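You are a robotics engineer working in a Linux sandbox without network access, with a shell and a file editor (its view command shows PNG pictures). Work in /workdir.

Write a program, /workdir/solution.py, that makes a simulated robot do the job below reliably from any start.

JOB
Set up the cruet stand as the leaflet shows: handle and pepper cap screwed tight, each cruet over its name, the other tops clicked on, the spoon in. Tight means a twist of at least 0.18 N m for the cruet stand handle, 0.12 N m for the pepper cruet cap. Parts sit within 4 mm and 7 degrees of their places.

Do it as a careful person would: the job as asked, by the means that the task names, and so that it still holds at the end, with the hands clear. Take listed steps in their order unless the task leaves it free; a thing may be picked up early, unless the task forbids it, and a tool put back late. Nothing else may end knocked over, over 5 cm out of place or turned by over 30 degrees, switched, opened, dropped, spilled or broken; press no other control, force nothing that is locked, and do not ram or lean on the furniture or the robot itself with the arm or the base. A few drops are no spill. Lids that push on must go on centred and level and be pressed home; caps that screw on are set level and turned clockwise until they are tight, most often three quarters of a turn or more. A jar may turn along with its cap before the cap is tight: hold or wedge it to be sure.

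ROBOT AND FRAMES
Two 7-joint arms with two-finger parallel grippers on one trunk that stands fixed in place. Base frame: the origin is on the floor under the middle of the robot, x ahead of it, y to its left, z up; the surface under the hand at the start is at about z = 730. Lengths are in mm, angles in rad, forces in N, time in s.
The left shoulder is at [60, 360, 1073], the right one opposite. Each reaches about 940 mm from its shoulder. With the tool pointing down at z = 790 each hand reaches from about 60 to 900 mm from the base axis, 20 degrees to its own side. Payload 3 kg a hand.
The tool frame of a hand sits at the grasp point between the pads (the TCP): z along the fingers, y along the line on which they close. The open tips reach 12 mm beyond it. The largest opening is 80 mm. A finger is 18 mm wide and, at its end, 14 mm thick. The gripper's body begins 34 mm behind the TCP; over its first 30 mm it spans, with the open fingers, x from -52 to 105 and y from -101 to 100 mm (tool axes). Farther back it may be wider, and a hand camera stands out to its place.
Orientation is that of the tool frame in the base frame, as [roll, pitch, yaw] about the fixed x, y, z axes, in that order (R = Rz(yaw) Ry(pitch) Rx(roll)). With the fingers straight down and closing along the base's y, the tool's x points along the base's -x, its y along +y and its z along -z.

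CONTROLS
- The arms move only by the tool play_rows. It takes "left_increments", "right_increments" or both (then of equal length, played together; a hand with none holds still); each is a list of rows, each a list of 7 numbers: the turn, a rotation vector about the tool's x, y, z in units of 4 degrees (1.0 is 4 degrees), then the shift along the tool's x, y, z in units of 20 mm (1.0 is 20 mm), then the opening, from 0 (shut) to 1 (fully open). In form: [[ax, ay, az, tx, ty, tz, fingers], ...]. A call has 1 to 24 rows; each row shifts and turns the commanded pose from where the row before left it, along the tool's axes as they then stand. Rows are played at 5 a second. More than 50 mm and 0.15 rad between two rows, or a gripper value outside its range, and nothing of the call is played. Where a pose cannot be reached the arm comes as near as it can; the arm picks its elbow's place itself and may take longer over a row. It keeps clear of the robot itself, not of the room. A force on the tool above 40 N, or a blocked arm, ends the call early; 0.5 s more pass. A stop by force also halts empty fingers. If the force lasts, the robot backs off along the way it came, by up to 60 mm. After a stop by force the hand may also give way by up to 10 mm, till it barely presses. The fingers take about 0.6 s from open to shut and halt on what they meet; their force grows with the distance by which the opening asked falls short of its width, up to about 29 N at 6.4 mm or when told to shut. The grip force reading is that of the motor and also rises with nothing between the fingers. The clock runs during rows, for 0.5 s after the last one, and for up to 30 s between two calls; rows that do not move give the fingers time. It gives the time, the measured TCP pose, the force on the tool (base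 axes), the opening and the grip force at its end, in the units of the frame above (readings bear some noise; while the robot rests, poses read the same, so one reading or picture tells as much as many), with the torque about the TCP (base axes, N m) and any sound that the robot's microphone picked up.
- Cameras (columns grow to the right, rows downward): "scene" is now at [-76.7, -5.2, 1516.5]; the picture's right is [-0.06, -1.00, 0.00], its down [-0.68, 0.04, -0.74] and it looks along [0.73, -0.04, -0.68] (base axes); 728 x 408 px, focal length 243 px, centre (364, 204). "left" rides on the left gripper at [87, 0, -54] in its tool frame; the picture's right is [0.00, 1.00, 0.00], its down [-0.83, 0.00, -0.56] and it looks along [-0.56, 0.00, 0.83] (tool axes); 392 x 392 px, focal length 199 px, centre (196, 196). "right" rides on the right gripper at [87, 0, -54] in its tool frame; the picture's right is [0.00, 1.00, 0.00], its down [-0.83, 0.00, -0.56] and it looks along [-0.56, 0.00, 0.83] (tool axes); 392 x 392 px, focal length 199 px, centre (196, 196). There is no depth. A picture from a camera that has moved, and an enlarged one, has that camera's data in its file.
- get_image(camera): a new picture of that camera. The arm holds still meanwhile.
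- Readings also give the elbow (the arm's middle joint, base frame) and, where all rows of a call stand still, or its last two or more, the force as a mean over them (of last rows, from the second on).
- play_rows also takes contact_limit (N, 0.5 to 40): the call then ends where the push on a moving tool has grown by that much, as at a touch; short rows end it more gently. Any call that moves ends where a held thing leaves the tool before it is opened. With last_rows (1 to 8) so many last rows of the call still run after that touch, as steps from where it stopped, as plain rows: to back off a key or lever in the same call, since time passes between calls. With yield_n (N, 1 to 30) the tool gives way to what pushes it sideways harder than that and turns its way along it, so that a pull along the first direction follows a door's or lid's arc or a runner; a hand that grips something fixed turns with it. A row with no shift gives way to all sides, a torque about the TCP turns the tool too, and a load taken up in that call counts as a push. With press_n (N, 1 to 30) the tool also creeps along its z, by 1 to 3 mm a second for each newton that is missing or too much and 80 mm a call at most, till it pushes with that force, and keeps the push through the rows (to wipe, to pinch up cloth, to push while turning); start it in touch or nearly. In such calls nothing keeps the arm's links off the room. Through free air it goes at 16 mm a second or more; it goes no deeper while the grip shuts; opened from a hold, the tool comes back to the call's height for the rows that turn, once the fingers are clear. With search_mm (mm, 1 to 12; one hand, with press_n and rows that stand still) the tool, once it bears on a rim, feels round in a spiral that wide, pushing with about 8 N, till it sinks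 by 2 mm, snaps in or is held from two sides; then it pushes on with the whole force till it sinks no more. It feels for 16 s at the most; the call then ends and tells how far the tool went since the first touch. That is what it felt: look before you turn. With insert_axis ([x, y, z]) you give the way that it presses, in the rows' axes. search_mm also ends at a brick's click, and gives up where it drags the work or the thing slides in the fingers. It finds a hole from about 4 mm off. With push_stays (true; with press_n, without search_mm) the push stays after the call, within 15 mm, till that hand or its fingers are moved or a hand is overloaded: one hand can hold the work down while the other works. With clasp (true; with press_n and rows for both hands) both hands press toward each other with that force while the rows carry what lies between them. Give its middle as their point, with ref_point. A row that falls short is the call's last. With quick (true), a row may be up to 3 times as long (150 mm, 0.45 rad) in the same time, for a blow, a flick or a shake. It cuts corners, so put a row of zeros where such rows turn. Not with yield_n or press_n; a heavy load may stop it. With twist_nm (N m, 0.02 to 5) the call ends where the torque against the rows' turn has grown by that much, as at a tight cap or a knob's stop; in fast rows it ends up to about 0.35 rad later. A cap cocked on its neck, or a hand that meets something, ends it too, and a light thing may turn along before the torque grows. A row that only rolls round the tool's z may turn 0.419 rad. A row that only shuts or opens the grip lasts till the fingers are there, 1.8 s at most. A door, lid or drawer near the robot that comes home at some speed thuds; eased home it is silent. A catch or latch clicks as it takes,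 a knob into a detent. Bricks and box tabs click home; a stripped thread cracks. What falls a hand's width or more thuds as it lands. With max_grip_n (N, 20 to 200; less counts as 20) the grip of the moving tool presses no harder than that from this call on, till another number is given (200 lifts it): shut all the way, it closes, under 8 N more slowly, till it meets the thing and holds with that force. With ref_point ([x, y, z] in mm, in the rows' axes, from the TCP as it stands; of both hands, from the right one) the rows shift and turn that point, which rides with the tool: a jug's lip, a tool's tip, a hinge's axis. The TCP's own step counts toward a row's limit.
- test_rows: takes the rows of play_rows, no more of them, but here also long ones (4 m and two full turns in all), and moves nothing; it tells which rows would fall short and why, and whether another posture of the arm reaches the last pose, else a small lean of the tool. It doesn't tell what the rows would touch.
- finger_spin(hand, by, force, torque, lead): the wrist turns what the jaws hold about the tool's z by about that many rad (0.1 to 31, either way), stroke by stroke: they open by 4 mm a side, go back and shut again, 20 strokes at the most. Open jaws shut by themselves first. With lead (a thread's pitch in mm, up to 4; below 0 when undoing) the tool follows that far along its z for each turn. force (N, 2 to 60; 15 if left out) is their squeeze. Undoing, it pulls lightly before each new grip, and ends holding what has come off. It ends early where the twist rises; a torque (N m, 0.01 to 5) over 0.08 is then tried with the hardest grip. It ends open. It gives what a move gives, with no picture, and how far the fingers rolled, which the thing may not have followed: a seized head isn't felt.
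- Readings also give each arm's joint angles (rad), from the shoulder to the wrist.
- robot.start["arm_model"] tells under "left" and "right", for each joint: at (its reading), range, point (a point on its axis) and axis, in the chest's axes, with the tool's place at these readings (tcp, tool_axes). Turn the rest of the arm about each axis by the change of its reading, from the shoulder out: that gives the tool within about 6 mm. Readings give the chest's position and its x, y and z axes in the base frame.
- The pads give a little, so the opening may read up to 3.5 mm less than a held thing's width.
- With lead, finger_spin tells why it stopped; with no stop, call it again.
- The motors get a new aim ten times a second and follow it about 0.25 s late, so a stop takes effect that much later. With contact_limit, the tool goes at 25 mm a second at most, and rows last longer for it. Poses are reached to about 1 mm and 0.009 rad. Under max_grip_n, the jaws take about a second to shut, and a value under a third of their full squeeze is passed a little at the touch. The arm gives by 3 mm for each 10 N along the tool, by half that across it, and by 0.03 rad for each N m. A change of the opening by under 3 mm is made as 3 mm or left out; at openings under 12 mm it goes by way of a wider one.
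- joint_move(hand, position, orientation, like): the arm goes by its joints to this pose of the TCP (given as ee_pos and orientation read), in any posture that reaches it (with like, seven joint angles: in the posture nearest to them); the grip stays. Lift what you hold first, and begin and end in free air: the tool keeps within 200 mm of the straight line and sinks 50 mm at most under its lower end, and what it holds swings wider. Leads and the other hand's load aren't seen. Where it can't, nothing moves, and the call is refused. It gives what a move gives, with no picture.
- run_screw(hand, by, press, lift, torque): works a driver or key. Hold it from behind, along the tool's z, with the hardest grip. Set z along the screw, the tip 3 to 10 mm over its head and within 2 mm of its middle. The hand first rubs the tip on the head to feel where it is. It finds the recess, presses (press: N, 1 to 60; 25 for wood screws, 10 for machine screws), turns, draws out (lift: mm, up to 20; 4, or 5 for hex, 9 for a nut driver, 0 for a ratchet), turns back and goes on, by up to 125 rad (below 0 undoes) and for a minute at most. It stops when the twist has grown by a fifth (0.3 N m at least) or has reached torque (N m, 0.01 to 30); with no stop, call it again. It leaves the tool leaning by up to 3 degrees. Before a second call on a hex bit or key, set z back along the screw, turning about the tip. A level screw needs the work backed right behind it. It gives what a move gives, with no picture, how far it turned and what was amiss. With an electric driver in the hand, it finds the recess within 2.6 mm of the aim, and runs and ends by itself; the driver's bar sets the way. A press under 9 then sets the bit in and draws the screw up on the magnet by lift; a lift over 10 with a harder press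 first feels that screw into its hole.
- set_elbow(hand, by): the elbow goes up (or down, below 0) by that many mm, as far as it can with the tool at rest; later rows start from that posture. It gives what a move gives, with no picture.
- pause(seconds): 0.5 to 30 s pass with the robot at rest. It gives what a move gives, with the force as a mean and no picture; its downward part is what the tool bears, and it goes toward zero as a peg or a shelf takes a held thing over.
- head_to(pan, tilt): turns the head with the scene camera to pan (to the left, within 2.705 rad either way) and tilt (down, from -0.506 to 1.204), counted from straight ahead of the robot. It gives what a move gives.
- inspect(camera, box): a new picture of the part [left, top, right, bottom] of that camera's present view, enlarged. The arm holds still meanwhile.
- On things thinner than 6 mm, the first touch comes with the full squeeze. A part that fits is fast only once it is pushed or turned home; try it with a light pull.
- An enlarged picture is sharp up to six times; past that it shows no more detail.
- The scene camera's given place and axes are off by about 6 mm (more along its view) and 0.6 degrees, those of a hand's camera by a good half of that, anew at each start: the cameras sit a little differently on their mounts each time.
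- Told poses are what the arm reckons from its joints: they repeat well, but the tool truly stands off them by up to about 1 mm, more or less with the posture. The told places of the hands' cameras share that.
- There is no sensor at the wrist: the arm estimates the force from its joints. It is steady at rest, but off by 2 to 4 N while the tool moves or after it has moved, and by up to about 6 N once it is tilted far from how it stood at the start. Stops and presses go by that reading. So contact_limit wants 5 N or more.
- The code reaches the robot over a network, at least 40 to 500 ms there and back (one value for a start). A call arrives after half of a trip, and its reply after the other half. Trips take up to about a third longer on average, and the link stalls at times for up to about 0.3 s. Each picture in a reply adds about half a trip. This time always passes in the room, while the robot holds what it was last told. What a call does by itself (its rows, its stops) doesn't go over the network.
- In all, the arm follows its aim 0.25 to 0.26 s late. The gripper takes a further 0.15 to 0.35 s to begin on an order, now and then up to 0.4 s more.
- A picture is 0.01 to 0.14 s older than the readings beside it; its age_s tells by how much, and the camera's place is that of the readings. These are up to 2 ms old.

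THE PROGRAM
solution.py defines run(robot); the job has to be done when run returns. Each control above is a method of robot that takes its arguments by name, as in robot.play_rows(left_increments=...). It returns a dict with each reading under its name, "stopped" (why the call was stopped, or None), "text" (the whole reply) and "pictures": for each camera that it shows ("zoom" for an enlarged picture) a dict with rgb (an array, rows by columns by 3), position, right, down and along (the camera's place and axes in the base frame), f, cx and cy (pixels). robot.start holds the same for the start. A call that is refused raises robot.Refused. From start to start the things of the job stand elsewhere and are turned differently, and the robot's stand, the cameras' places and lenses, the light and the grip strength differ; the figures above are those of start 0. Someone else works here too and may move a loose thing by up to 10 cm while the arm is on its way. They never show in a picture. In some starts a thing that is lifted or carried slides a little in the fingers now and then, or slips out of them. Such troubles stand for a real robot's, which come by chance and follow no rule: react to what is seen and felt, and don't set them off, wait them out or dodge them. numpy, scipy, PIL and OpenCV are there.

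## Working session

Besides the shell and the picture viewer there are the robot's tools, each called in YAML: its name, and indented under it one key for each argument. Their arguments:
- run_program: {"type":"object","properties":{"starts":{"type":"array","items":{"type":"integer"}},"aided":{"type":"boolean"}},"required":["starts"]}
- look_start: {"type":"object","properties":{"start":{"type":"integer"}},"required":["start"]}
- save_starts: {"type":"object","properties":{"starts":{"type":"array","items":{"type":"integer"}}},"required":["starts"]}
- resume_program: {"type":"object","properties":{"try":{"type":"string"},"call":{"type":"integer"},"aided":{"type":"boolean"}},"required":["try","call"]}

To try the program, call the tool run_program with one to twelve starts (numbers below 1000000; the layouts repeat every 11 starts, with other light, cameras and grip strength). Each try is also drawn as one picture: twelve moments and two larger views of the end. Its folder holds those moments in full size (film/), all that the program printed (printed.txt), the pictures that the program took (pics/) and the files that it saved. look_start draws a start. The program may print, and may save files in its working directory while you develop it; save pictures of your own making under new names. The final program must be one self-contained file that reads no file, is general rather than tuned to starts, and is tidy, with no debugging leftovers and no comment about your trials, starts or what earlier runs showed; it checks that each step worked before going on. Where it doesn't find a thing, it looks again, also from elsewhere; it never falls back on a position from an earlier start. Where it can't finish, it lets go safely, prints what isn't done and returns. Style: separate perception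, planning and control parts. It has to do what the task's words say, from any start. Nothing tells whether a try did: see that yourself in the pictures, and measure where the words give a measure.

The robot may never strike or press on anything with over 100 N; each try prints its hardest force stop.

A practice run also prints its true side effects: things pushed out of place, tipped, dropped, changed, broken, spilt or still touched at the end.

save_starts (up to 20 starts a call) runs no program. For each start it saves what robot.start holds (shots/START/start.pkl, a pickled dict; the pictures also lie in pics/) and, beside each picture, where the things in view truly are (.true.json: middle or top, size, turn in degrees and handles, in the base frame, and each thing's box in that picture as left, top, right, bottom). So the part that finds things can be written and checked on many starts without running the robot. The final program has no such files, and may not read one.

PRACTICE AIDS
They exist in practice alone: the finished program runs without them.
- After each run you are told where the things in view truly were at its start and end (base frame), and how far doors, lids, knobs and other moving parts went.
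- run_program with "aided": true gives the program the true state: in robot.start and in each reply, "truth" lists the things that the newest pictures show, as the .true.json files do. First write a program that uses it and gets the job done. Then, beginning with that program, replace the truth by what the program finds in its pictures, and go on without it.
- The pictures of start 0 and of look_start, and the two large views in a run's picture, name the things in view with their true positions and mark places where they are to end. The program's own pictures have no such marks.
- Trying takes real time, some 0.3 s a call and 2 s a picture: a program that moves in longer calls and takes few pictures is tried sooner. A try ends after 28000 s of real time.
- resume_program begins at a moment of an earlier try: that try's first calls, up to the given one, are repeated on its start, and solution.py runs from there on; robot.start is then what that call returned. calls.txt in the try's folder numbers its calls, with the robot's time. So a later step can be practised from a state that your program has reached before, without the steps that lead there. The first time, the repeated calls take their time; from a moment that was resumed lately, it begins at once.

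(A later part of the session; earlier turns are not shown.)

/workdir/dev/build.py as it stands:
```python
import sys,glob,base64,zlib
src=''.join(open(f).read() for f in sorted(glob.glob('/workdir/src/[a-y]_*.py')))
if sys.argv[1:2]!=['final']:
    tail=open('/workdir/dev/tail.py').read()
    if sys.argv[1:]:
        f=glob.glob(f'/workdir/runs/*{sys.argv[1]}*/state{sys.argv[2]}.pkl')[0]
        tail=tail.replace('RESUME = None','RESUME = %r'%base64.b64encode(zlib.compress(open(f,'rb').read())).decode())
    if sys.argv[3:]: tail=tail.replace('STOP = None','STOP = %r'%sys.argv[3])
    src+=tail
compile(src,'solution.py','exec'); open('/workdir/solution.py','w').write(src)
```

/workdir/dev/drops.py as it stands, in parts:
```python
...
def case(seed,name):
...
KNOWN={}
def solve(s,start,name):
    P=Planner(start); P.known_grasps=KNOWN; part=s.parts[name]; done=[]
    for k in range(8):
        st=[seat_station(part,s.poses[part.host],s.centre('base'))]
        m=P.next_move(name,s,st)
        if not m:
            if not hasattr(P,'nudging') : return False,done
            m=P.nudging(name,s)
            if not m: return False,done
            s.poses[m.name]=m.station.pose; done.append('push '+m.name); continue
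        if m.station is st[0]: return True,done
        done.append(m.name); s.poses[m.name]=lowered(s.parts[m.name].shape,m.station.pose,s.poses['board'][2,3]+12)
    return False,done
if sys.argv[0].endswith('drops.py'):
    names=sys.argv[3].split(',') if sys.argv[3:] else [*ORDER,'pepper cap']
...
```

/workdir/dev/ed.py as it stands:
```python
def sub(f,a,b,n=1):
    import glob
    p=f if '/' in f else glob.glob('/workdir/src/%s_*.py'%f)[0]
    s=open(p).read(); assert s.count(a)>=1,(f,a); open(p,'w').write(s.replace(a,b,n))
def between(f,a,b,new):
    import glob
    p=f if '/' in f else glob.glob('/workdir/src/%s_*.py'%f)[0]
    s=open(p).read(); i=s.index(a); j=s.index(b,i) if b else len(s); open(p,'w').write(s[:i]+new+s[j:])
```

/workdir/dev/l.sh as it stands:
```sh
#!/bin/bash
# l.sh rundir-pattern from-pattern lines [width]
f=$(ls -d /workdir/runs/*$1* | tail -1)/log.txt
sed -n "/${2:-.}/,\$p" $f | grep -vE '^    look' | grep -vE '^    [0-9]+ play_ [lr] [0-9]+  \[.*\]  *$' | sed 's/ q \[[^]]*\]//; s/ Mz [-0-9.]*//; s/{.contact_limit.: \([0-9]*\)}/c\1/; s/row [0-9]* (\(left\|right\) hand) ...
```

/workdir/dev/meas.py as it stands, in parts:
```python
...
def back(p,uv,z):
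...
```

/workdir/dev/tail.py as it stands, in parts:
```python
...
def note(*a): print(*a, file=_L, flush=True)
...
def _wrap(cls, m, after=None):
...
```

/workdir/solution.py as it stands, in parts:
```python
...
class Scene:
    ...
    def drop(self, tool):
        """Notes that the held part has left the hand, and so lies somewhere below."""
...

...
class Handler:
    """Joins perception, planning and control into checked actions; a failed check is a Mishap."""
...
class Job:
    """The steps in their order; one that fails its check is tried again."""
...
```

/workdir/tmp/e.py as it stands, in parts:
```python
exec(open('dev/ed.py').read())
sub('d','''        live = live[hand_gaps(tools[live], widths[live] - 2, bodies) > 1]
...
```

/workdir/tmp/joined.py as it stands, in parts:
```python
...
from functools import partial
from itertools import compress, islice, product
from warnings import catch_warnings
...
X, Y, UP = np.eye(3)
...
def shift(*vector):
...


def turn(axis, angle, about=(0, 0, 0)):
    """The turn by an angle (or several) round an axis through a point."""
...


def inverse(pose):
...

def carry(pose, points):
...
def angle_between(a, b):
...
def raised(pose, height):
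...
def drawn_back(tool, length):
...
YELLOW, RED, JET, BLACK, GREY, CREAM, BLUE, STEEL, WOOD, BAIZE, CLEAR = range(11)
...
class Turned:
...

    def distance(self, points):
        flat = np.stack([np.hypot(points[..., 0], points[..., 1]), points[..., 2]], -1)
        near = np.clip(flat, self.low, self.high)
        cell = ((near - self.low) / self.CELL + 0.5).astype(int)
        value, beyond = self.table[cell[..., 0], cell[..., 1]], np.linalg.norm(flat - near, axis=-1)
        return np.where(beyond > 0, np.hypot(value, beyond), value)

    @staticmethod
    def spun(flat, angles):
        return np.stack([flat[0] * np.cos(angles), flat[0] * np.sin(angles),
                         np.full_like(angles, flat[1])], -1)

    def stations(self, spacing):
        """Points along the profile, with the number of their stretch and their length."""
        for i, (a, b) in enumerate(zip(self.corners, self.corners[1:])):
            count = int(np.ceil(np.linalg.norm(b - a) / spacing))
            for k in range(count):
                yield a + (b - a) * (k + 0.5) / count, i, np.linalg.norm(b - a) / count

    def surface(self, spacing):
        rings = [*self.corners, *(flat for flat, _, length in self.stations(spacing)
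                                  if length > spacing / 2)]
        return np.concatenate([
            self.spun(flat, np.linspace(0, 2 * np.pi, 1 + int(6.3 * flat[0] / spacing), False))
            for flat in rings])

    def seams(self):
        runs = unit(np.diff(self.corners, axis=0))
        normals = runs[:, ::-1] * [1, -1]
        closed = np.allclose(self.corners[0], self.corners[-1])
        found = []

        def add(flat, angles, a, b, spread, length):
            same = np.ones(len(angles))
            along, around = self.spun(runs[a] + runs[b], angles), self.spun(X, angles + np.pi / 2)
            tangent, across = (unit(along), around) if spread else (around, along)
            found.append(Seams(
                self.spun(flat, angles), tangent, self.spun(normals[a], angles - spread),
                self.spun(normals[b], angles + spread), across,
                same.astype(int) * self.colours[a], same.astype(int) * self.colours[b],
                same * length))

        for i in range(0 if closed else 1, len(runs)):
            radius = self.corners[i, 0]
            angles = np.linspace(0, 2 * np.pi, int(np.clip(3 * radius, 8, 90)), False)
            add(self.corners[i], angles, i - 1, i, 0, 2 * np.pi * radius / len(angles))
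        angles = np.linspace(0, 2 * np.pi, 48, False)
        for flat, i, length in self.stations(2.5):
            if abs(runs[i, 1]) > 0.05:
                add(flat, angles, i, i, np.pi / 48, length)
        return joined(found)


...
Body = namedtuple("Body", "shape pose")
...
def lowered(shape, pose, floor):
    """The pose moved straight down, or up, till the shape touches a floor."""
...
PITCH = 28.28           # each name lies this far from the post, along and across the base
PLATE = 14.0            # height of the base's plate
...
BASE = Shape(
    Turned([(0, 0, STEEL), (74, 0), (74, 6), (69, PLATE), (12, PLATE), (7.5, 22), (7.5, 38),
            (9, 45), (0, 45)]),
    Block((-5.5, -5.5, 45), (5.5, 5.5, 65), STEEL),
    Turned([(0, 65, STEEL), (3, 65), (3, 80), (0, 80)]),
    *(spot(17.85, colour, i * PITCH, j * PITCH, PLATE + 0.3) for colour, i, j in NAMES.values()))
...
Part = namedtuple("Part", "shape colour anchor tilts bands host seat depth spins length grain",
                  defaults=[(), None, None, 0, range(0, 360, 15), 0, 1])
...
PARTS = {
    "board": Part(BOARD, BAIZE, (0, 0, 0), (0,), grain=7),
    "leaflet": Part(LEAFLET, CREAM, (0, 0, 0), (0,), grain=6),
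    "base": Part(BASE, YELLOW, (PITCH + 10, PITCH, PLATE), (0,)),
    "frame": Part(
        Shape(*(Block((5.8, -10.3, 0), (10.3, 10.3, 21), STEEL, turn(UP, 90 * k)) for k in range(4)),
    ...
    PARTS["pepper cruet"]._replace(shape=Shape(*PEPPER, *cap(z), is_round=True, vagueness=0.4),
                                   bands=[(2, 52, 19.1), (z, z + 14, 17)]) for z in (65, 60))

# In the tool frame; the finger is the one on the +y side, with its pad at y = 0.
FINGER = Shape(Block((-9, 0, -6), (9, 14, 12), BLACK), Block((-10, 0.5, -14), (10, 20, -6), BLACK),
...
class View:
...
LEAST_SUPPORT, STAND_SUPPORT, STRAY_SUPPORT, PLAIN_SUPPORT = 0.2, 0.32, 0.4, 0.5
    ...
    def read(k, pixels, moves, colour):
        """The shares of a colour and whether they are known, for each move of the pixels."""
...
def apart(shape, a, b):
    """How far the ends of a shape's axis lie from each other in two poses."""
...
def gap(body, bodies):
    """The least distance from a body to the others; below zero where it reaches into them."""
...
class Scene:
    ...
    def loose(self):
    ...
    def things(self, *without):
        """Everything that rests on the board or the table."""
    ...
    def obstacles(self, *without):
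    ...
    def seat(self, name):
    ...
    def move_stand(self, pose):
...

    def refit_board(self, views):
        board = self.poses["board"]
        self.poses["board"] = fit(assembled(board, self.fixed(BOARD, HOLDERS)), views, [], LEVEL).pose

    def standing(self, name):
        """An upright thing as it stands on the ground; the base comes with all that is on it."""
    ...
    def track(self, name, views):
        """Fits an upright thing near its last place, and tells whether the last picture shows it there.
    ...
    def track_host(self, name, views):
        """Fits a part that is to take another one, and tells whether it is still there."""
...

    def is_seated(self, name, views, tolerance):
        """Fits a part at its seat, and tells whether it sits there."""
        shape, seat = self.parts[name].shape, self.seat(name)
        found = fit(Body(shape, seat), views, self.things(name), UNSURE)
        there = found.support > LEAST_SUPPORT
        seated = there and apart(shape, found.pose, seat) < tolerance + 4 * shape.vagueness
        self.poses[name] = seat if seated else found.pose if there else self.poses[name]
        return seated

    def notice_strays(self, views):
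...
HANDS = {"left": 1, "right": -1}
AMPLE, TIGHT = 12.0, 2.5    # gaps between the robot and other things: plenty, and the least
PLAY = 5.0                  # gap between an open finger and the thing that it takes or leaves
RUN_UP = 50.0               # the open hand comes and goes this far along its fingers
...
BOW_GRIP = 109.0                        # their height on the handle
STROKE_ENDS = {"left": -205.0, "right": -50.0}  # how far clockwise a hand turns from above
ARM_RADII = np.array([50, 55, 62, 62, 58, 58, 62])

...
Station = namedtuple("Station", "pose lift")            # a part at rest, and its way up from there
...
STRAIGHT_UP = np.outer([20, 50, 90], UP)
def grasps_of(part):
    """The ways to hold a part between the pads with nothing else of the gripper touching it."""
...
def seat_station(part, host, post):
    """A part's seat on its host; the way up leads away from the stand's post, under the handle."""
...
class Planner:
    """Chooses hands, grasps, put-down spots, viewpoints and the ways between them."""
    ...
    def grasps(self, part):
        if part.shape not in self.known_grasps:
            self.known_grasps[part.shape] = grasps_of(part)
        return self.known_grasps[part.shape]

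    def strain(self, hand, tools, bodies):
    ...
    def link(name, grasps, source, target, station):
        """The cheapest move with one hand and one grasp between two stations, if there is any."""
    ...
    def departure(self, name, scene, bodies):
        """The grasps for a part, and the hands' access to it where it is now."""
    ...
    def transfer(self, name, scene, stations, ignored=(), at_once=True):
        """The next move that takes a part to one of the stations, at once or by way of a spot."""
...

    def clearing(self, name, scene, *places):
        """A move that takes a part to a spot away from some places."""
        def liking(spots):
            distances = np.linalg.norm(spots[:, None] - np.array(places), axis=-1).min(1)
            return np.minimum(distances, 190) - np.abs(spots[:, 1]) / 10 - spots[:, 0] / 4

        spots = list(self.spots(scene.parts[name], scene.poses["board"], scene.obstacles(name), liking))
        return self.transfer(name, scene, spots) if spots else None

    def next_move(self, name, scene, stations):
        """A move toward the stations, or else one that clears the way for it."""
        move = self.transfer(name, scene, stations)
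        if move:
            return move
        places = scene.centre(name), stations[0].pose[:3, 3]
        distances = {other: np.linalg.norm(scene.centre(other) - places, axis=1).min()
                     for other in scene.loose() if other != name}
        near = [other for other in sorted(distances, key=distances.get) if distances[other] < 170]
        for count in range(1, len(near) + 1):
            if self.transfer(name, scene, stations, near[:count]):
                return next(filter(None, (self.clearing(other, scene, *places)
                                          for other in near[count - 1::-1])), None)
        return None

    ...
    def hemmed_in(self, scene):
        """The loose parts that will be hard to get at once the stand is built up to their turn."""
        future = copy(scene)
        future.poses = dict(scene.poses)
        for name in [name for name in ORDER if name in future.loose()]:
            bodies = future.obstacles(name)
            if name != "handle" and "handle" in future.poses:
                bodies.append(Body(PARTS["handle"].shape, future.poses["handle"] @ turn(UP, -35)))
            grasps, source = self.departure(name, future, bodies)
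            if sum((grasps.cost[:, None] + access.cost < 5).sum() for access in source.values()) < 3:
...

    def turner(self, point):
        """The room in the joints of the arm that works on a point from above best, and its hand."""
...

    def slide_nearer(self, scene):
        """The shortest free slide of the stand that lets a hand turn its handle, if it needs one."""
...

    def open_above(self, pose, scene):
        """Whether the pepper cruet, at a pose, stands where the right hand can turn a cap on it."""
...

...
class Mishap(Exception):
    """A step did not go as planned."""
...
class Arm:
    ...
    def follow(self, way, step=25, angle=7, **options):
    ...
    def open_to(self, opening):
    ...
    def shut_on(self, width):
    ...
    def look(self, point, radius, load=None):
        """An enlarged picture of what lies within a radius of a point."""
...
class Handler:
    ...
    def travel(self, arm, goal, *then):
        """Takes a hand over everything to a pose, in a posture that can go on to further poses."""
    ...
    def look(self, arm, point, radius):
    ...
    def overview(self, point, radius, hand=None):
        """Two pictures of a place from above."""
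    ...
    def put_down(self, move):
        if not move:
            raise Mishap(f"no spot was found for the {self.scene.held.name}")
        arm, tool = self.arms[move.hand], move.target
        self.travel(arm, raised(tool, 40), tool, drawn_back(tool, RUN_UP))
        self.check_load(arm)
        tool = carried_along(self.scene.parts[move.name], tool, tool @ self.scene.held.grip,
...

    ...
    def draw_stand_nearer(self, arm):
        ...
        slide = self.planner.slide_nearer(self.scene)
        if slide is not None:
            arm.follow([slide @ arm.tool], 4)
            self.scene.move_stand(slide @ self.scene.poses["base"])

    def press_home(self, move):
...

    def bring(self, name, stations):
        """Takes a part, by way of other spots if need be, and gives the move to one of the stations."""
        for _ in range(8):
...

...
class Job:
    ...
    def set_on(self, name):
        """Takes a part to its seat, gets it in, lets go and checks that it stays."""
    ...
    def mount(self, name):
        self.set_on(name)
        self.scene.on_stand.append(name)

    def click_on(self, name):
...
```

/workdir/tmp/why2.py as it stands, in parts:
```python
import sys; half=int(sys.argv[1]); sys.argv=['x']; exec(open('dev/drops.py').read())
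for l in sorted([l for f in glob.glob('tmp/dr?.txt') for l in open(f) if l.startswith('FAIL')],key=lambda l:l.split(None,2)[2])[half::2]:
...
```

```bash
cd /workdir && export OMP_NUM_THREADS=1 OPENBLAS_NUM_THREADS=1 && cp -r src /tmp/src_v1 && python - <<'EOF'
exec(open('dev/ed.py').read())
sub('a','from itertools import compress, islice, product','from itertools import compress, islice, product, takewhile')
sub('b','''    "base": Part(BASE, YELLOW, (PITCH + 10, PITCH, PLATE), (0,)),
''','''    "base": Part(BASE, YELLOW, (PITCH + 10, PITCH, PLATE), (0,), [(46, 65, 5.5)],
                 spins=(0, 90, 180, 270)),
''')
sub('b','''                                   bands=[(2, 52, 19.1), (z, z + 14, 17)]) for z in (65, 60))
''','''                                   bands=[(2, 52, 19.1), (z, z + 14, 17)]) for z in (65, 60))
BY_THE_BOW = PARTS["handle"]._replace(bands=[(107, 115, 3.8)], spins=(0, 180))
''')
sub('c','''    def refit_board(self, views):
''','''    def imagined(self, slide=0 * X):
        """A copy to plan with, in which the stand has slid by so much."""
        future = copy(self)
        future.poses = dict(self.poses)
        future.move_stand(shift(slide) @ self.poses["base"])
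        return future

    def refit_board(self, views):
''')
sub('c','''    def is_seated(self, name, views, tolerance):''','''    def is_seated(self, name, views, tolerance, support=LEAST_SUPPORT):''')
sub('c','''        there = found.support > LEAST_SUPPORT
        seated = there and apart(shape, found.pose, seat) < tolerance + 4 * shape.vagueness
        self.poses[name] = seat if seated else found.pose if there else self.poses[name]
        return seated
''','''        if found.support < support:
            return False
        seated = apart(shape, found.pose, seat) < tolerance + 4 * shape.vagueness
        self.poses[name] = seat if seated else found.pose
        return seated
''')
sub('d','''ARM_RADII =''','''STAND_RANGE = 90.0      # how far the stand may be slid from the board's middle
ARM_RADII =''')
sub('d','''        if part.shape not in self.known_grasps:
            self.known_grasps[part.shape] = grasps_of(part)
        return self.known_grasps[part.shape]
''','''        key = part.shape, part.spins
        if key not in self.known_grasps:
            self.known_grasps[key] = grasps_of(part)
        return self.known_grasps[key]
''')
between('d','''    def clearing(self''','''    def next_move''','''    def open_spots(self, name, scene, *places):
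        """Stations for a part that are easy to reach and away from some places."""
        def liking(spots):
            distances = np.linalg.norm(spots[:, None] - np.array(places), axis=-1).min(1)
            return np.minimum(distances, 190) - np.abs(spots[:, 1]) / 10 - spots[:, 0] / 4

        return list(self.spots(scene.parts[name], scene.poses["board"], scene.obstacles(name), liking))

    def clearing(self, name, scene, *places):
        """A move that takes a part to a spot away from some places."""
        spots = self.open_spots(name, scene, *places)
        return self.transfer(name, scene, spots) if spots else None

''')
sub('d','''        future = copy(scene)
        future.poses = dict(scene.poses)
''','''        future = scene.imagined()
''')
between('d','''    def slide_nearer(self''','''    def open_above''','''    @staticmethod
    def free_part(scene, slide):
        """As much of a slide of the stand as keeps it on the board and clear of other things."""
        (shape, base), things = scene.standing("base")
        least = min(gap(Body(shape, base), things), TIGHT) - 0.5

        def free(part):
            pose = shift(part * slide) @ base
            return (abs(carry(inverse(scene.poses["board"]), pose[:3, 3])[0]) < STAND_RANGE + 1
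                    and gap(Body(shape, pose), things) > least)

        return slide * max(takewhile(free, np.arange(1, 7) / 6), default=0)

    def slide_nearer(self, scene):
        """The shortest free slide of the stand that lets a hand turn its handle."""
        bow = carry(scene.seat("handle"), BOW_GRIP * UP)
        slides = (self.free_part(scene, length * direction) for length, direction
                  in product(range(0, 101, 20), turn(UP, (180, 135, 225))[:, :3, 0]))
        return next((slide for slide in slides if self.turner(bow + slide)[0] > 0.15), 0 * X)

    def sliding(self, scene, slide):
        """The move that slides the stand by its post, its frame or its bow, whichever is on top."""
        name = scene.on_stand[:3][-1]
        part = BY_THE_BOW if name == "handle" else scene.parts[name]
        grasps = self.grasps(part)
        stages = [self.access(part, grasps, Station(stage.poses[name], STRAIGHT_UP),
                              stage.obstacles(name))
                  for stage in map(scene.imagined, np.outer((0, 0.5, 1), slide))]
        access = {hand: stages[0][hand]._replace(cost=sum(stage[hand].cost for stage in stages))
                  for hand in HANDS}
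        move = self.link(name, grasps, access, access, None)
        return move and move._replace(target=shift(slide) @ move.source)

    def making_way(self, name, scene):
        """The move that slides the stand to where it leaves most grasps of a loose part free."""
        def ease(slide):
            future = scene.imagined(slide)
            return sum(np.isfinite(access.cost).sum() for ignored in ([name], future.loose())
                       for access in self.departure(name, future, future.obstacles(*ignored))[1].values())

        slides = [self.free_part(scene, STAND_RANGE * direction)
                  for direction in turn(UP, range(0, 360, 45))[:, :3, 0]]
        gains = np.array([ease(slide) for slide in slides]) - ease(0 * X)
        return next(filter(None, (self.sliding(scene, slides[i])
                                  for i in np.argsort(-gains) if gains[i] > 0)), None)

''')
sub('f','''        if slide is not None:
            arm.follow([slide @ arm.tool], 4)
            self.scene.move_stand(slide @ self.scene.poses["base"])
''','''        if slide.any():
            arm.follow([shift(slide) @ arm.tool], 4)
            self.scene.move_stand(shift(slide) @ self.scene.poses["base"])

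    def slide_stand(self, move):
        """Grips the stand, takes most of its weight and slides it over the board."""
        scene, arm, views = self.scene, self.arm(move.hand), []
        grasp, ready = inverse(scene.poses[move.name]) @ move.source, drawn_back(move.source, RUN_UP)
        arm.open_to(move.width + 3 * PLAY)
        self.travel(arm, raised(ready, 85), ready, move.source, move.target)
        for pose in (raised(ready, 85), ready):
            arm.follow([pose])
            views.append(self.look(arm, scene.centre("base"), 90))
            if not scene.track("base", views):
                raise Mishap("the stand is no longer where it was")
        tool, slide = scene.poses[move.name] @ grasp, move.target @ inverse(move.source)
        arm.follow([drawn_back(tool, RUN_UP - 10), tool], 4, contact_limit=8)
        arm.shut_on(move.width)
        arm.follow([raised(tool, 4), slide @ raised(tool, 4), slide @ tool], 3)
        scene.move_stand(slide @ scene.poses["base"])
        arm.open_to(move.width + 3 * PLAY)
        ready = drawn_back(arm.tool, RUN_UP)
        arm.follow([ready, raised(ready, 85)], 10)
        if not scene.track("base", [self.look(arm, scene.centre("base"), 90)]):
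            raise Mishap("the stand did not follow the hand")

    def centre_stand(self):
        """Slides the stand toward the board's middle, and tells whether it had to and could."""
        scene = self.scene
        offset = (scene.poses["board"] - scene.poses["base"])[:3, 3] * (1, 1, 0)
        slide = self.planner.free_part(scene, offset)
        move = np.linalg.norm(slide) > 20 and self.planner.sliding(scene, slide)
        if move:
            self.slide_stand(move)
        return bool(move)

    def dig_out(self, name):
        """Slides the stand off a part that it hems in, takes that into the open and slides it back."""
        scene = self.scene
        move, middle = self.planner.making_way(name, scene), scene.centre("board")
        if move:
            self.slide_stand(move)
            spots = partial(self.planner.open_spots, name, scene, middle, scene.centre("base"))
            self.put_down(self.bring(name, spots, stand_stays=True))
            self.centre_stand()
        return bool(move)
''')
sub('f','''    def bring(self, name, stations):
''','''    def sits_already(self, name):
        """Whether a lost part shows at its seat: plainly, or at least while it is nowhere else."""
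        scene = self.scene
        views = self.overview(scene.seat(name)[:3, 3], 150)
        return scene.track_host(scene.parts[name].host, views) and scene.is_seated(
            name, views, 3, PLAIN_SUPPORT if name in scene.poses else STAND_SUPPORT)

    def bring(self, name, stations, stand_stays=False):
''')
sub('f','''            if not move:
                raise Mishap(f"no way was found to handle the {name}")
''','''            if not move:
                if stand_stays or not (self.centre_stand() or self.dig_out(name)):
                    raise Mishap(f"no way was found to handle the {name}")
                continue
''')
sub('g','''        self.set_on(name)
        self.scene.on_stand.append(name)
''','''        if not (self.failures[f"mount the {name}"] and self.handler.sits_already(name)):
            self.set_on(name)
        self.scene.on_stand.append(name)
''')
s=open('dev/drops.py').read()
i=s.index('def solve'); j=s.index("if sys.argv[0]")
s=s[:i]+'''def bring(P,s,name,stations,done,stays=False):
    for k in range(8):
        st=stations(); m=st and P.next_move(name,s,st)
        if not m:
            if stays or not (centre(P,s,done) or dig(P,s,name,done)): return None
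            continue
        if any(m.station is x for x in st): return m
        put(s,m,done)
def put(s,m,done):
    done.append(m.name); s.poses[m.name]=lowered(s.parts[m.name].shape,m.station.pose,s.poses['board'][2,3]+12)
def slid(s,m,done):
    d=m.target@inverse(m.source); s.move_stand(d@s.poses['base']); done.append('slide %s %s l%.0f'%(d[:2,3].round(),m.hand,angle_between(m.source[:3,2],-UP)))
def centre(P,s,done):
    v=P.free_part(s,(s.poses['board']-s.poses['base'])[:3,3]*(1,1,0)); m=np.linalg.norm(v)>20 and P.sliding(s,v)
    if m: slid(s,m,done)
    return bool(m)
def dig(P,s,name,done):
    m=P.making_way(name,s)
    if not m: return False
    slid(s,m,done); m=bring(P,s,name,partial(P.open_spots,name,s,s.centre('board'),s.centre('base')),done,True)
    if not m: return False
    put(s,m,done); centre(P,s,done); return True
def solve(s,start,name):
    P=Planner(start); P.known_grasps=KNOWN; part=s.parts[name]; done=[]
    if name=='pepper cap' and not P.open_above(s.poses['pepper cruet'],s):
        m=bring(P,s,'pepper cruet',partial(P.capping_spots,s),done)
        if not m: return False,done
        put(s,m,done)
    return bool(bring(P,s,name,lambda:[seat_station(part,s.poses[part.host],s.centre('base'))],done)),done
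'''+s[j:]
open('dev/drops.py','w').write(s)
EOF
cat > tmp/redo.py <<'EOF'
import sys; half=int(sys.argv[1]); sys.argv=['x']; exec(open('dev/drops.py').read())
for l in sorted([l for f in glob.glob('tmp/dr?.txt') for l in open(f) if l.startswith('FAIL')],key=lambda l:l.split(None,2)[2])[half::2]:
    seed=int(l.split()[1]); name=l.split('|')[0].split(None,2)[2].strip()
    s,start,tilt=case(seed,name); t=time.time(); ok,done=solve(s,start,name)
    print('OK  ' if ok else 'FAIL',l[5:].split('[]')[0],done,'%.0fs'%(time.time()-t),flush=True)
EOF
(timeout 570 python tmp/redo.py 0 > tmp/w0.txt 2>&1 & timeout 570 python tmp/redo.py 1 > tmp/w1.txt 2>&1; wait); sort -k3 tmp/w0.txt tmp/w1.txt
```

```text
FAIL 105 frame | [894.  35. 753.] [149.  -4.] tilt 0 az 0  [] 9s
OK   101 handle | [639.  78. 749.] [-106.   38.] tilt 92 az 79  ['slide [90.  0.] left l20', 'handle', 'slide [-90.  -1.] left l20', 'handle'] 11s
OK   2 handle | [678.  53. 750.] [-67.  63.] tilt 92 az -129  ['slide [ 64. -64.] right l10', 'handle', 'slide [-64.  64.] right l10'] 10s
OK   106 handle | [678. -58. 750.] [-67. -97.] tilt 92 az 163  ['slide [64. 64.] left l10', 'handle', 'slide [-63. -64.] left l10'] 11s
OK   5 handle | [801. 163. 750.] [ 56. 123.] tilt 92 az -6  ['slide [ -0. -60.] left l10', 'handle', 'slide [ 1. 60.] left l10'] 11s
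OK   6 handle | [849. -28. 750.] [104. -68.] tilt 92 az -177  ['slide [-21.  21.] left l0', 'handle', 'slide [ 21. -20.] left l0'] 9s
FAIL 103 handle | [875. 153. 750.] [129. 114.] tilt 92 az 75  [] 5s
OK   105 handle | [894.  36. 750.] [149.  -4.] tilt 92 az -16  ['slide [-53. -53.] left l0', 'handle', 'slide [53. 53.] left l0'] 10s
OK   101 mustard cruet | [713. -85. 760.] [ -31. -124.] tilt 90 az 145  ['slide [ 0. 60.] left l0', 'mustard cruet', 'slide [ -0. -59.] left l0'] 38s
OK   103 mustard cruet | [795. -54. 762.] [ 49. -90.] tilt 90 az 14  ['slide [ 0. 75.] left l10', 'mustard cruet', 'slide [ -1. -72.] left l10'] 42s
OK   105 mustard cruet | [867.  82. 761.] [120.  42.] tilt 90 az -18  ['slide [-53. -53.] left l10', 'mustard cruet', 'slide [51. 52.] left l10'] 30s
OK   3 mustard cruet | [890. -31. 761.] [145. -20.] tilt 90 az 45  ['slide [-53.  53.] left l20', 'mustard cruet', 'slide [ 52. -53.] left l20'] 29s
FAIL 4 mustard cruet | [944. 131. 750.] [196. 217.] tilt 90 az -161  [] 13s
OK   4 mustard lid | [ 841. -114.  751.] [ 95. -26.] tilt 0 az 0  ['slide [-90.   0.] right l0', 'mustard lid', 'slide [90.  1.] right l0'] 133s
OK   101 mustard lid | [780. 139. 760.] [ 36. 101.] tilt 90 az -2  ['slide [ 64. -64.] left l40', 'mustard lid', 'slide [-64.  65.] left l40'] 70s
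FAIL 105 mustard lid | [894.  36. 750.] [149.  -4.] tilt 0 az 0  [] 78s
FAIL 106 mustard lid | [941. -60. 739.] [196. -97.] tilt 180 az -125  [] 48s
OK   3 oil cruet | [890. -30. 762.] [145. -20.] tilt 90 az 45  ['slide [-53.  53.] left l20', 'oil cruet', 'slide [ 53. -53.] left l20', 'oil cruet'] 37s
FAIL 105 oil cruet | [895.  36. 761.] [149.  -4.] tilt 90 az -132  [] 26s
OK   0 oil stopper | [634.  90. 752.] [-91.  -0.] tilt 82 az 72  ['slide [90. -0.] right l60', 'oil stopper', 'slide [-90.   2.] right l60'] 78s
OK   3 oil stopper | [823. -81. 753.] [ 77. -72.] tilt 82 az -155  ['slide [-90.   0.] left l20', 'oil stopper', 'slide [89. -1.] left l20', 'oil stopper'] 114s
FAIL 5 pepper cap | [ 700. -158.  756.] [ -46. -199.] tilt 0 az 0  ['pepper cruet'] 48s
OK   100 pepper cap | [ 857. -116.  760.] [110. -29.] tilt 90 az -166  ['pepper cruet', 'pepper cruet', 'slide [-21.  21.] right l0', 'pepper cap', 'slide [ 20. -21.] right l0'] 54s
FAIL 105 pepper cap | [1000.  389.  743.] [255. 349.] tilt 0 az 0  ['pepper cruet'] 19s
FAIL 4 pepper cap | [936. -73. 744.] [189.  13.] tilt 0 az 0  ['pepper cruet', 'pepper cruet'] 51s
OK   101 pepper cruet | [780. 138. 761.] [ 36. 101.] tilt 90 az -2  ['slide [ 64. -64.] left l40', 'pepper cruet', 'slide [-63.  65.] left l40', 'pepper cruet'] 53s
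OK   105 pepper cruet | [866.  82. 761.] [120.  42.] tilt 90 az -18  ['slide [-53. -53.] left l10', 'pepper cruet', 'slide [52. 52.] left l10'] 32s
OK   4 spoon | [626. -68. 752.] [-121.   18.] tilt 95 az 82  ['slide [90.  0.] right l40', 'spoon', 'slide [-91.   0.] right l40'] 42s
```

```bash
cd /workdir && export OMP_NUM_THREADS=1 OPENBLAS_NUM_THREADS=1 && cat > dev/hook_dig.py <<'EOF'

for m in ("slide_stand", "centre_stand", "dig_out", "sits_already"): _wrap(Handler, m)
_FORCE = {"frame": 180, "handle": 45, "vinegar cruet": 225, "spoon": 0}
_LOSE = {"oil stopper", "oil cruet", "handle", "mustard lid"}
_set_on = Job.set_on
def _forced(self, name):
    if name in _FORCE:
        az = _FORCE.pop(name); P = self.planner
        def way(n, sc):
            for a in (az, az + 45, az - 45, az + 90, az + 180):
                v = P.free_part(sc, 90 * turn(UP, a)[:3, 0])
                m = np.linalg.norm(v) > 40 and P.sliding(sc, v)
                if m: return m
        P.making_way = way
        try: note("DUG", self.handler.dig_out(name))
        finally: del P.making_way
    return _set_on(self, name)
Job.set_on = _forced
_sink = Handler.sink
def _sunk(self, arm, tool):
    name = self.scene.held.name
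    if name in _LOSE:
        _LOSE.discard(name); arm.follow([raised(tool, max(self.scene.parts[name].depth - 6, 2))], 3)
        arm.open_to(self.scene.held.width + 2 * PLAY); self.scene.drop(arm.tool); raise Mishap("forced drop")
    return _sink(self, arm, tool)
Handler.sink = _sunk
EOF
python dev/build.py && cat dev/hook_dig.py >> solution.py && python -c "import solution"; rm -f log.txt
```

```text
(no output)
```

run_program:
  starts: [137,138]
  aided: true

```text
start 137: the program ran to its end; ended at 3750 s after 1847 calls; force stops 1, the hardest at 40 N; side effects: none; picture: runs/044_start137/film.png
truly, at the start (base frame, mm): cruet stand base middle [736.0, 112.0, 782.0], turned -89.0 degrees; cruet ring frame middle [851.0, -201.0, 752.0], turned 49.0 degrees; oil cruet middle [849.0, 112.0, 784.0], turned -95.0 degrees; vinegar cruet middle [664.0, 443.0, 784.0], turned 152.0 degrees; pepper cruet middle [875.0, 393.0, 777.0], turned -122.0 degrees; mustard cruet middle [852.0, 240.0, 774.0], turned -42.0 degrees; mustard spoon middle [726.0, -219.0, 751.0], turned -131.0 degrees; cruet stand handle middle [643.0, -57.0, 749.0], turned 7.0 degrees; oil stopper middle [613.0, 178.0, 752.0], turned -160.0 degrees; vinegar stopper middle [738.0, 219.0, 752.0], turned 2.0 degrees; pepper cruet cap middle [632.0, -174.0, 755.0], turned 50.0 degrees; mustard cruet lid middle [774.0, -34.0, 750.0], turned 54.0 degrees; green baize board middle [736.0, 112.0, 758.0], turned -89.0 degrees
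truly, at the end (base frame, mm): cruet stand base middle [734.0, 110.0, 782.0], turned -105.0 degrees; cruet ring frame middle [734.0, 110.0, 797.0], turned 74.0 degrees; oil cruet middle [769.0, 130.0, 798.0], turned -166.0 degrees; vinegar cruet middle [699.0, 89.0, 798.0], turned 78.0 degrees; pepper cruet middle [755.0, 75.0, 791.0], turned -95.0 degrees; mustard cruet middle [714.0, 145.0, 788.0], turned -51.0 degrees; mustard spoon middle [715.0, 145.0, 822.0], turned 117.0 degrees; cruet stand handle middle [734.0, 110.0, 866.0], turned 83.0 degrees; oil stopper middle [769.0, 130.0, 847.0], turned 68.0 degrees; vinegar stopper middle [699.0, 89.0, 850.0], turned -113.0 degrees; pepper cruet cap middle [755.0, 75.0, 829.0], turned -35.0 degrees; mustard cruet lid middle [714.0, 145.0, 822.0], turned -75.0 degrees
While trying to mount the handle: forced drop.
While trying to mount the handle: no way was found to handle the handle.
While trying to mount the handle: the left hand fell short: stopped in row 4 (left hand): the force on the tool passed its limit at 40 N (the readings are from after the stop); the commanded pose is now the measured one.
While trying to mount the handle: the handle was not found.
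While trying to mount the oil cruet: forced drop.
While trying to mount the oil stopper: forced drop.
While trying to mount the mustard lid: forced drop.

start 138: the program ran to its end; ended at 3235 s after 1533 calls; force stops 0; side effects: none; picture: runs/044_start138/film.png
truly, at the start (base frame, mm): cruet stand base middle [745.0, 40.0, 782.0], turned -90.0 degrees; cruet ring frame middle [863.0, -224.0, 752.0], turned 160.0 degrees; oil cruet middle [796.0, 218.0, 784.0], turned -117.0 degrees; vinegar cruet middle [647.0, 344.0, 784.0], turned 23.0 degrees; pepper cruet middle [821.0, 473.0, 748.0], turned -3.0 degrees; mustard cruet middle [882.0, 240.0, 774.0], turned 25.0 degrees; mustard spoon middle [747.0, -134.0, 756.0], turned 143.0 degrees; cruet stand handle middle [761.0, -128.0, 749.0], turned 92.0 degrees; oil stopper middle [637.0, 178.0, 752.0], turned 84.0 degrees; vinegar stopper middle [715.0, 162.0, 752.0], turned 29.0 degrees; pepper cruet cap middle [715.0, -221.0, 755.0], turned 51.0 degrees; mustard cruet lid middle [624.0, -150.0, 750.0], turned -78.0 degrees; green baize board middle [745.0, 40.0, 758.0], turned -90.0 degrees
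truly, at the end (base frame, mm): cruet stand base middle [743.0, 42.0, 782.0], turned -107.0 degrees; cruet ring frame middle [743.0, 43.0, 797.0], turned 162.0 degrees; oil cruet middle [779.0, 62.0, 798.0], turned -149.0 degrees; vinegar cruet middle [706.0, 24.0, 798.0], turned -25.0 degrees; pepper cruet middle [761.0, 8.0, 791.0], turned 0.0 degrees; mustard cruet middle [726.0, 79.0, 788.0], turned -22.0 degrees; mustard spoon middle [726.0, 79.0, 822.0], turned -11.0 degrees; cruet stand handle middle [743.0, 42.0, 866.0], turned 68.0 degrees; oil stopper middle [779.0, 62.0, 847.0], turned 80.0 degrees; vinegar stopper middle [706.0, 24.0, 850.0], turned -127.0 degrees; pepper cruet cap middle [761.0, 8.0, 829.0], turned -47.0 degrees; mustard cruet lid middle [726.0, 79.0, 822.0], turned -76.0 degrees
While trying to mount the frame: the left grip is 18 mm wide instead of 11.
While trying to mount the handle: forced drop.
While trying to mount the oil cruet: forced drop.
While trying to mount the oil stopper: forced drop.
While trying to mount the mustard lid: forced drop.
```

```bash
cd /workdir && dev/l.sh 044_start137 "===== mount the frame" 400 190 | grep -vE "refit|find [a-z ]* True|^    [0-9]+ play_ [lr] [0-9]+  \[" | head -150
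```

```text
===== mount the frame () call 189 [264s]
dig_out frame [264s]
slide_stand base left [735.4 112.  799.9] az-179 l0 r0 -> [645.4 112.  799.9] az-179 l0 r0 [265s]
   track base True 1 views s0.62/0.63 seen 1085/1075 err [ 0.5  0.9 -0.5] t0/0 y1/-89@0
   track base True 2 views s0.61/0.62 seen 2095/1009 err [ 0.4  0.7 -0.6] t0/0 y1/-89@0
    205 play_ l 13 c8 [735.7 112.8 800. ] az-179 l0 r0 F [0.7 2.1 1.6] w 26.0  
   track base True 1 views s0.63/0.65 seen 1078/1077 err [ 1.2  0.9 -0.3] t0/0 y1/-89@0
study frame [298s]
reach_for frame right [ 851.8 -201.1  767.6] az-41 l20 r180 -> [ 853.5 -184.7  770.6] az0 l20 r180 [318s]
    234 play_ r 10 c8 [ 850.2 -199.1  775.3] az-42 l20 r180 F [ 1.6  2.5 -0.8] w 30.4  
    235 play_ r 3 c8 [ 852.4 -201.2  767.9] az-41 l20 r180 F [ 1.8  1.2 -1.4] w 30.4  
put_down frame right [ 851.8 -201.1  767.6] az-41 l20 r180 -> [ 853.5 -184.7  770.6] az0 l20 r180 [343s]
    245 play_ r 6 c8 [ 852.5 -185.1  781.6] az-1 l20 r180 F [ 1.3  1.6 -2.8] w 20.6  
    246 play_ r 22 c6 [ 853.8 -185.2  766.9] az0 l20 r180 F [ 1.4  1.2 -1.5] w 20.6 touch 
let_go [353s]
centre_stand [355s]
slide_stand base left [647.2 113.9 800.2] az-179 l0 r0 -> [735.1 112.5 800.2] az-179 l0 r0 [356s]
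   track base True 1 views s0.62/0.64 seen 1080/1079 err [ 1.2  0.9 -0.3] t0/0 y1/-89@0
   track base True 2 views s0.61/0.63 seen 2095/1010 err [ 1.4  0.8 -0.4] t0/0 y1/-89@0
    263 play_ l 13 c8 [647.4 113.8 800.2] az-179 l0 r0 F [2.1 0.8 1.6] w 26.3  
   track base True 1 views s0.62/0.63 seen 1083/1075 err [ 0.6  1.2 -0.2] t0/0 y1/-89@0
DUG True
study frame [386s]
reach_for frame right [ 853.5 -184.5  767.6] az0 l20 r180 -> [735.6 113.2 812.2] az1 l20 r180 [404s]
    294 play_ r 10 c8 [ 851.5 -183.6  775.6] az1 l20 r180 F [ 0.2  0.9 -1.1] w 30.7  
    295 play_ r 3 c8 [ 853.3 -184.5  767.3] az-0 l20 r180 F [ 0.8  0.5 -1.7] w 30.7  
insert frame right [ 853.5 -184.5  767.6] az0 l20 r180 -> [735.6 113.2 812.2] az1 l20 r180 [427s]
   track base True 1 views s0.54/0.56 seen 765/765 err [-0.5  0.6 -0.3] t0/0 y1/-89@0
   track base True 2 views s0.55/0.58 seen 1405/617 err [-0.7  0.5 -1. ] t0/0 y1/-89@0
   track base True 3 views s0.56/0.58 seen 2020/587 err [-0.8  0.5 -1.4] t0/0 y1/-89@0
    312 play_ r 24 c6 [733.4 112.7 812.1] az0 l20 r180 F [ 2.6  2.6 -1.6] w 20.6 touch 
   sink frame True short 2.2
let_go [448s]
check_seat frame [450s]
   track base True 2 views s0.56/0.58 seen 1566/824 err [-0.9  0.4 -0.5] t0/0 y1/-89@0
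   is_seated frame True s0.46 seen 2670 off [-0.1  0.2  1.4] 1.4 err [0.2 0.4 0. ] t0/0 y1/92@0
===== mount the handle () call 319 [453s]
dig_out handle [453s]
slide_stand frame left [733.1 112.4 810. ] az-179 l0 r0 -> [690.7  70.  810. ] az-179 l0 r0 [455s]
   track base True 1 views s0.50/0.51 seen 1677/1663 err [0.5 1.5 0.6] t0/0 y1/-89@0
   track base True 2 views s0.51/0.54 seen 3253/1579 err [0.7 1.4 0.9] t0/0 y1/-89@0
    335 play_ l 13 c8 [734.5 113.  811.3] az-179 l0 r0 F [-0.1 -1.   0.8] w 35.3  
   track base True 1 views s0.50/0.52 seen 1667/1677 err [0.6 1.3 0.8] t0/0 y1/-89@0
study handle [486s]
reach_for handle left [638.7 -15.1 758.5] az97 l12 r180 -> [741.2 352.  761.5] az135 l12 r180 [503s]
    361 play_ l 9 c8 [639.  -17.2 766.5] az97 l12 r180 F [ 0.1 -0.8 -0.7] w 27.6  
    362 play_ l 3 c8 [639.3 -15.5 758.5] az96 l12 r180 F [-1.5 -1.3  0.2] w 27.6  
put_down handle left [638.7 -15.1 758.5] az97 l12 r180 -> [741.2 352.  761.5] az135 l12 r180 [528s]
    372 play_ l 6 c8 [741.2 351.3 773.6] az135 l12 r180 F [ 1.3 -1.6  0.1] w 17.3  
    373 play_ l 22 c6 [742.1 352.1 758.6] az135 l12 r180 F [1.2 0.2 0.9] w 17.3 touch 
let_go [541s]
centre_stand [544s]
slide_stand frame left [691.6  71.3 811.3] az-89 l0 r0 -> [735.1 112.5 811.3] az-89 l0 r0 [545s]
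   track base True 1 views s0.54/0.55 seen 1660/1672 err [-0.3  1.4  0.9] t0/0 y1/-89@0
   track base True 2 views s0.52/0.53 seen 3259/1600 err [-0.1  1.8  1. ] t0/0 y1/-89@0
    385 play_ l 13 c8 [690.8  71.4 811. ] az-89 l0 r0 F [1.1 0.3 2. ] w 35.3  
   track base True 1 views s0.54/0.54 seen 1660/1660 err [1.  0.9 0.4] t0/0 y1/-89@0
DUG True
study handle [568s]
reach_for handle left [741.1 352.6 759.2] az135 l32 r180 -> [727.7 107.3 826.4] az36 l60 r0 [580s]
    410 play_ l 10 c8 [745.1 348.7 764.9] az135 l32 r180 F [ 1.7 -1.3  2.1] w 27.6  
    411 play_ l 2 c8 [741.7 353.5 758.8] az135 l32 r180 F [ 2.5 -1.1  1.6] w 27.6  
insert handle left [741.1 352.6 759.2] az135 l32 r180 -> [727.7 107.3 826.4] az36 l60 r0 [601s]
    418 REFUSED joint_move was refused: it found no way there; nothing moved [ 570.   107.3 1100. ] [ 2.2  1.  -1.7  2.3 -0.   0.5  1.3]
   track base True 1 views s0.49/0.49 seen 753/759 err [0.4 0.2 0.2] t0/0 y1/-89@0
   track base True 2 views s0.43/0.38 seen 1504/762 err [ 0.8  0.4 -0.1] t0/0 y1/-89@0
   track base True 3 views s0.42/0.40 seen 2174/677 err [ 0.7  0.3 -0. ] t0/0 y1/-89@0
!!!!! MISHAP forced drop
recover [641s]
    447 play_ l 23 c10 [692.9  81.3 915.4] az36 l60 r0 F [ 0.2 -1.3 -1.1] w 28.2  
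find_stand [645s]
   find_stand True err [0.2 0.7 0.2] t0/0 y1/-89@0
   notice_strays ['base', 'frame']
===== mount the handle () call 458 [667s]
sits_already handle [667s]
   track base True 2 views s0.44/0.43 seen 3026/1499 err [0.3 0.6 0.4] t0/0 y1/-89@0
   is_seated handle False s0.45 seen 519 off [ 0.3 -0.  -0.8] 1.5 err [  0.7   0.3 -69.2] t0/0 y126/133@0
study handle [677s]
   find handle False s0.23 err [ 22.3 -34.5 -85.9] t59/0 y-147/133@0
survey [705s]
   track base True 16 views s0.50/0.68 seen 13167/97 err [ 0.3  0.3 -0.1] t0/0 y1/-89@0
   find handle False s0.23 -
survey [756s]
   track base True 16 views s0.48/0.43 seen 16399/1074 err [ 0.2  0.5 -0.2] t0/0 y1/-89@0
centre_stand [838s]
dig_out handle [838s]
!!!!! MISHAP no way was found to handle the handle
recover [843s]
    593 play_ l 22 c10 [ 608.5   75.3 1069.4] az0 l32 r180 F [-0.5  0.2 -0.3] w 28.2  
find_stand [850s]
   find_stand True err [0.4 0.7 0.2] t0/0 y1/-89@0
   notice_strays ['base', 'frame']
===== mount the handle () call 601 [867s]
sits_already handle [867s]
   track base True 2 views s0.42/0.42 seen 3274/1630 err [0.5 0.6 0.4] t0/0 y1/-89@0
   is_seated handle False s0.45 seen 519 off [ 0.3  0.6 -0.5] 1.4 err [ -10.7   37.7 -121.7] t90/0 y-73/133@0
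study handle [876s]
centre_stand [920s]
dig_out handle [920s]
slide_stand frame left [733.7 104.6 808.9] az-89 l0 r0 -> [733.7  44.6 808.9] az-89 l0 r0 [924s]
   track base True 1 views s0.47/0.48 seen 1464/1466 err [0.9 0.8 0.3] t0/0 y1/-89@0
!!!!! MISHAP the left hand fell short: stopped in the force on the tool passed its limit at 40 N (the readings are from after the stop); the commanded pose is now the measured one
recover [934s]
    642 play_ l 22 c10 [ 734.9  104.5 1000.3] az-89 l0 r0 F [2.1 1.7 0.3] w 35.2  
find_stand [937s]
   find_stand True err [0.3 0.7 0.2] t0/0 y1/-89@0
   notice_strays ['base', 'frame']
===== mount the handle () call 650 [953s]
sits_already handle [953s]
   track base True 2 views s0.43/0.42 seen 2914/1476 err [0.5 0.8 0.4] t0/0 y1/-89@0
   is_seated handle False s0.45 seen 524 off [ 0.4  1.2 -0.5] 1.7 err [  7.6  58.  -82.1] t64/0 y34/133@0
study handle [962s]
   find handle False s0.21 err [  7.6  58.  -82.1] t64/0 y34/133@0
survey [972s]
   track base True 16 views s0.48/0.00 seen 9296/0 err [ 0.3  0.2 -0.6] t0/0 y1/-89@0
   find handle False s0.21 -
survey [1015s]
   track base True 16 views s0.51/0.72 seen 13115/89 err [ 0.2  0.3 -0.1] t0/0 y1/-89@0
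   find handle False s0.21 err [ 43.1  62.2 -91.2] t60/0 y-23/133@0
!!!!! MISHAP the handle was not found
recover [1099s]
    788 play_ l 22 c10 [ 661.4  252.1 1106.8] az-0 l32 r180 F [ 0.1 -0.7  0.5] w 35.2  
find_stand [1104s]
   find_stand True err [0.4 0.7 0.2] t0/0 y1/-89@0
   notice_strays ['base', 'frame']
===== mount the handle () call 799 [1125s]
sits_already handle [1125s]
   track base True 2 views s0.42/0.45 seen 3270/1644 err [0.4 0.4 0.4] t0/0 y1/-89@0
   is_seated handle True s0.45 seen 519 off [ 0.3  1.4 -0.8] 1.7 err [ 0.4  0.4 -1.1] t0/0 y126/133@0
===== tighten the handle () call 807 [1135s]
   track base True 1 views s0.50/0.51 seen 1623/1615 err [1.1 1.  0.4] t0/0 y1/-89@0
    814 play_ l 5 c8 [734.  112.  919.2] az-53 l0 r0 F [1.5 0.  0.7] w 62.2  
    817 play_ l 4 {'press_n': 10} [734.  111.5 919.4] az-53 l0 r0 F [-3.3  0.9 10.4] w 7.4  
    818 play_ l 21 {'press_n': 10, 'twist_nm': 0.3} [734.4 111.2 918.6] az155 l1 r0 F [-3.7 -0.2  9.3] w 7.4  
    822 play_ l 1 c8 [733.9 111.6 919.4] az-25 l0 r0 F [0.8 1.3 1.4] w 62.2  
    825 play_ l 4 {'press_n': 10} [733.9 111.4 919.5] az-25 l0 r0 F [-2.6  2.4  9.8] w 7.4  
    826 play_ l 24 {'press_n': 10, 'twist_nm': 0.3} [734.6 111.1 918.6] az155 l0 r0 F [ 2.9 -1.4  8.7] w 7.4  
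    830 play_ l 1 c8 [733.3 112.6 919. ] az-25 l0 r0 F [ 1.  -0.3  0.4] w 62.3  
    833 play_ l 4 {'press_n': 10} [733.3 112.1 919.2] az-25 l0 r0 F [-2.6  0.5 10.9] w 7.4  
    834 play_ l 24 {'press_n': 10, 'twist_nm': 0.3} [735.3 111.  918.4] az155 l1 r0 F [ 5.4 -1.5 12.5] w 7.4  
    838 play_ l 1 c8 [734.1 112.2 919.3] az-25 l0 r0 F [0.3 0.6 1.1] w 61.7  
    841 play_ l 4 {'press_n': 10} [734.  112.  919.4] az-25 l0 r0 F [-4.5  1.7 11. ] w 7.4  
    842 play_ l 24 {'press_n': 10, 'twist_nm': 0.3} [734.9 111.5 918.5] az155 l0 r0 F [ 1.1 -1.1  8.9] w 7.4  
    846 play_ l 1 c8 [734.7 112.5 920. ] az-25 l0 r0 F [ 0.6 -0.2  1.5] w 61.6  
    849 play_ l 4 {'press_n': 10} [734.1 112.2 918.9] az-25 l0 r0 F [-4.3 -0.4  8.9] w 7.4  
    850 play_ l 24 {'press_n': 10, 'twist_nm': 0.3} [735.3 112.2 917.7] az155 l1 r0 F [-0.1 -0.4  9.3] w 7.4  
    854 play_ l 1 c8 [733.9 111.1 919.4] az-25 l0 r0 F [1.6 0.7 1.5] w 61.7  
    857 play_ l 4 {'press_n': 10} [734.1 111.5 919.5] az-25 l0 r0 F [-1.2  3.  10.4] w 7.3  
    858 play_ l 24 {'press_n': 10, 'twist_nm': 0.3} [735.2 111.  918.7] az155 l0 r0 F [ 3.5 -0.1  8.5] w 7.3  
    862 play_ l 1 c8 [734.2 112.8 919.2] az-25 l0 r0 F [-1.   0.   1.1] w 62.3  
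```

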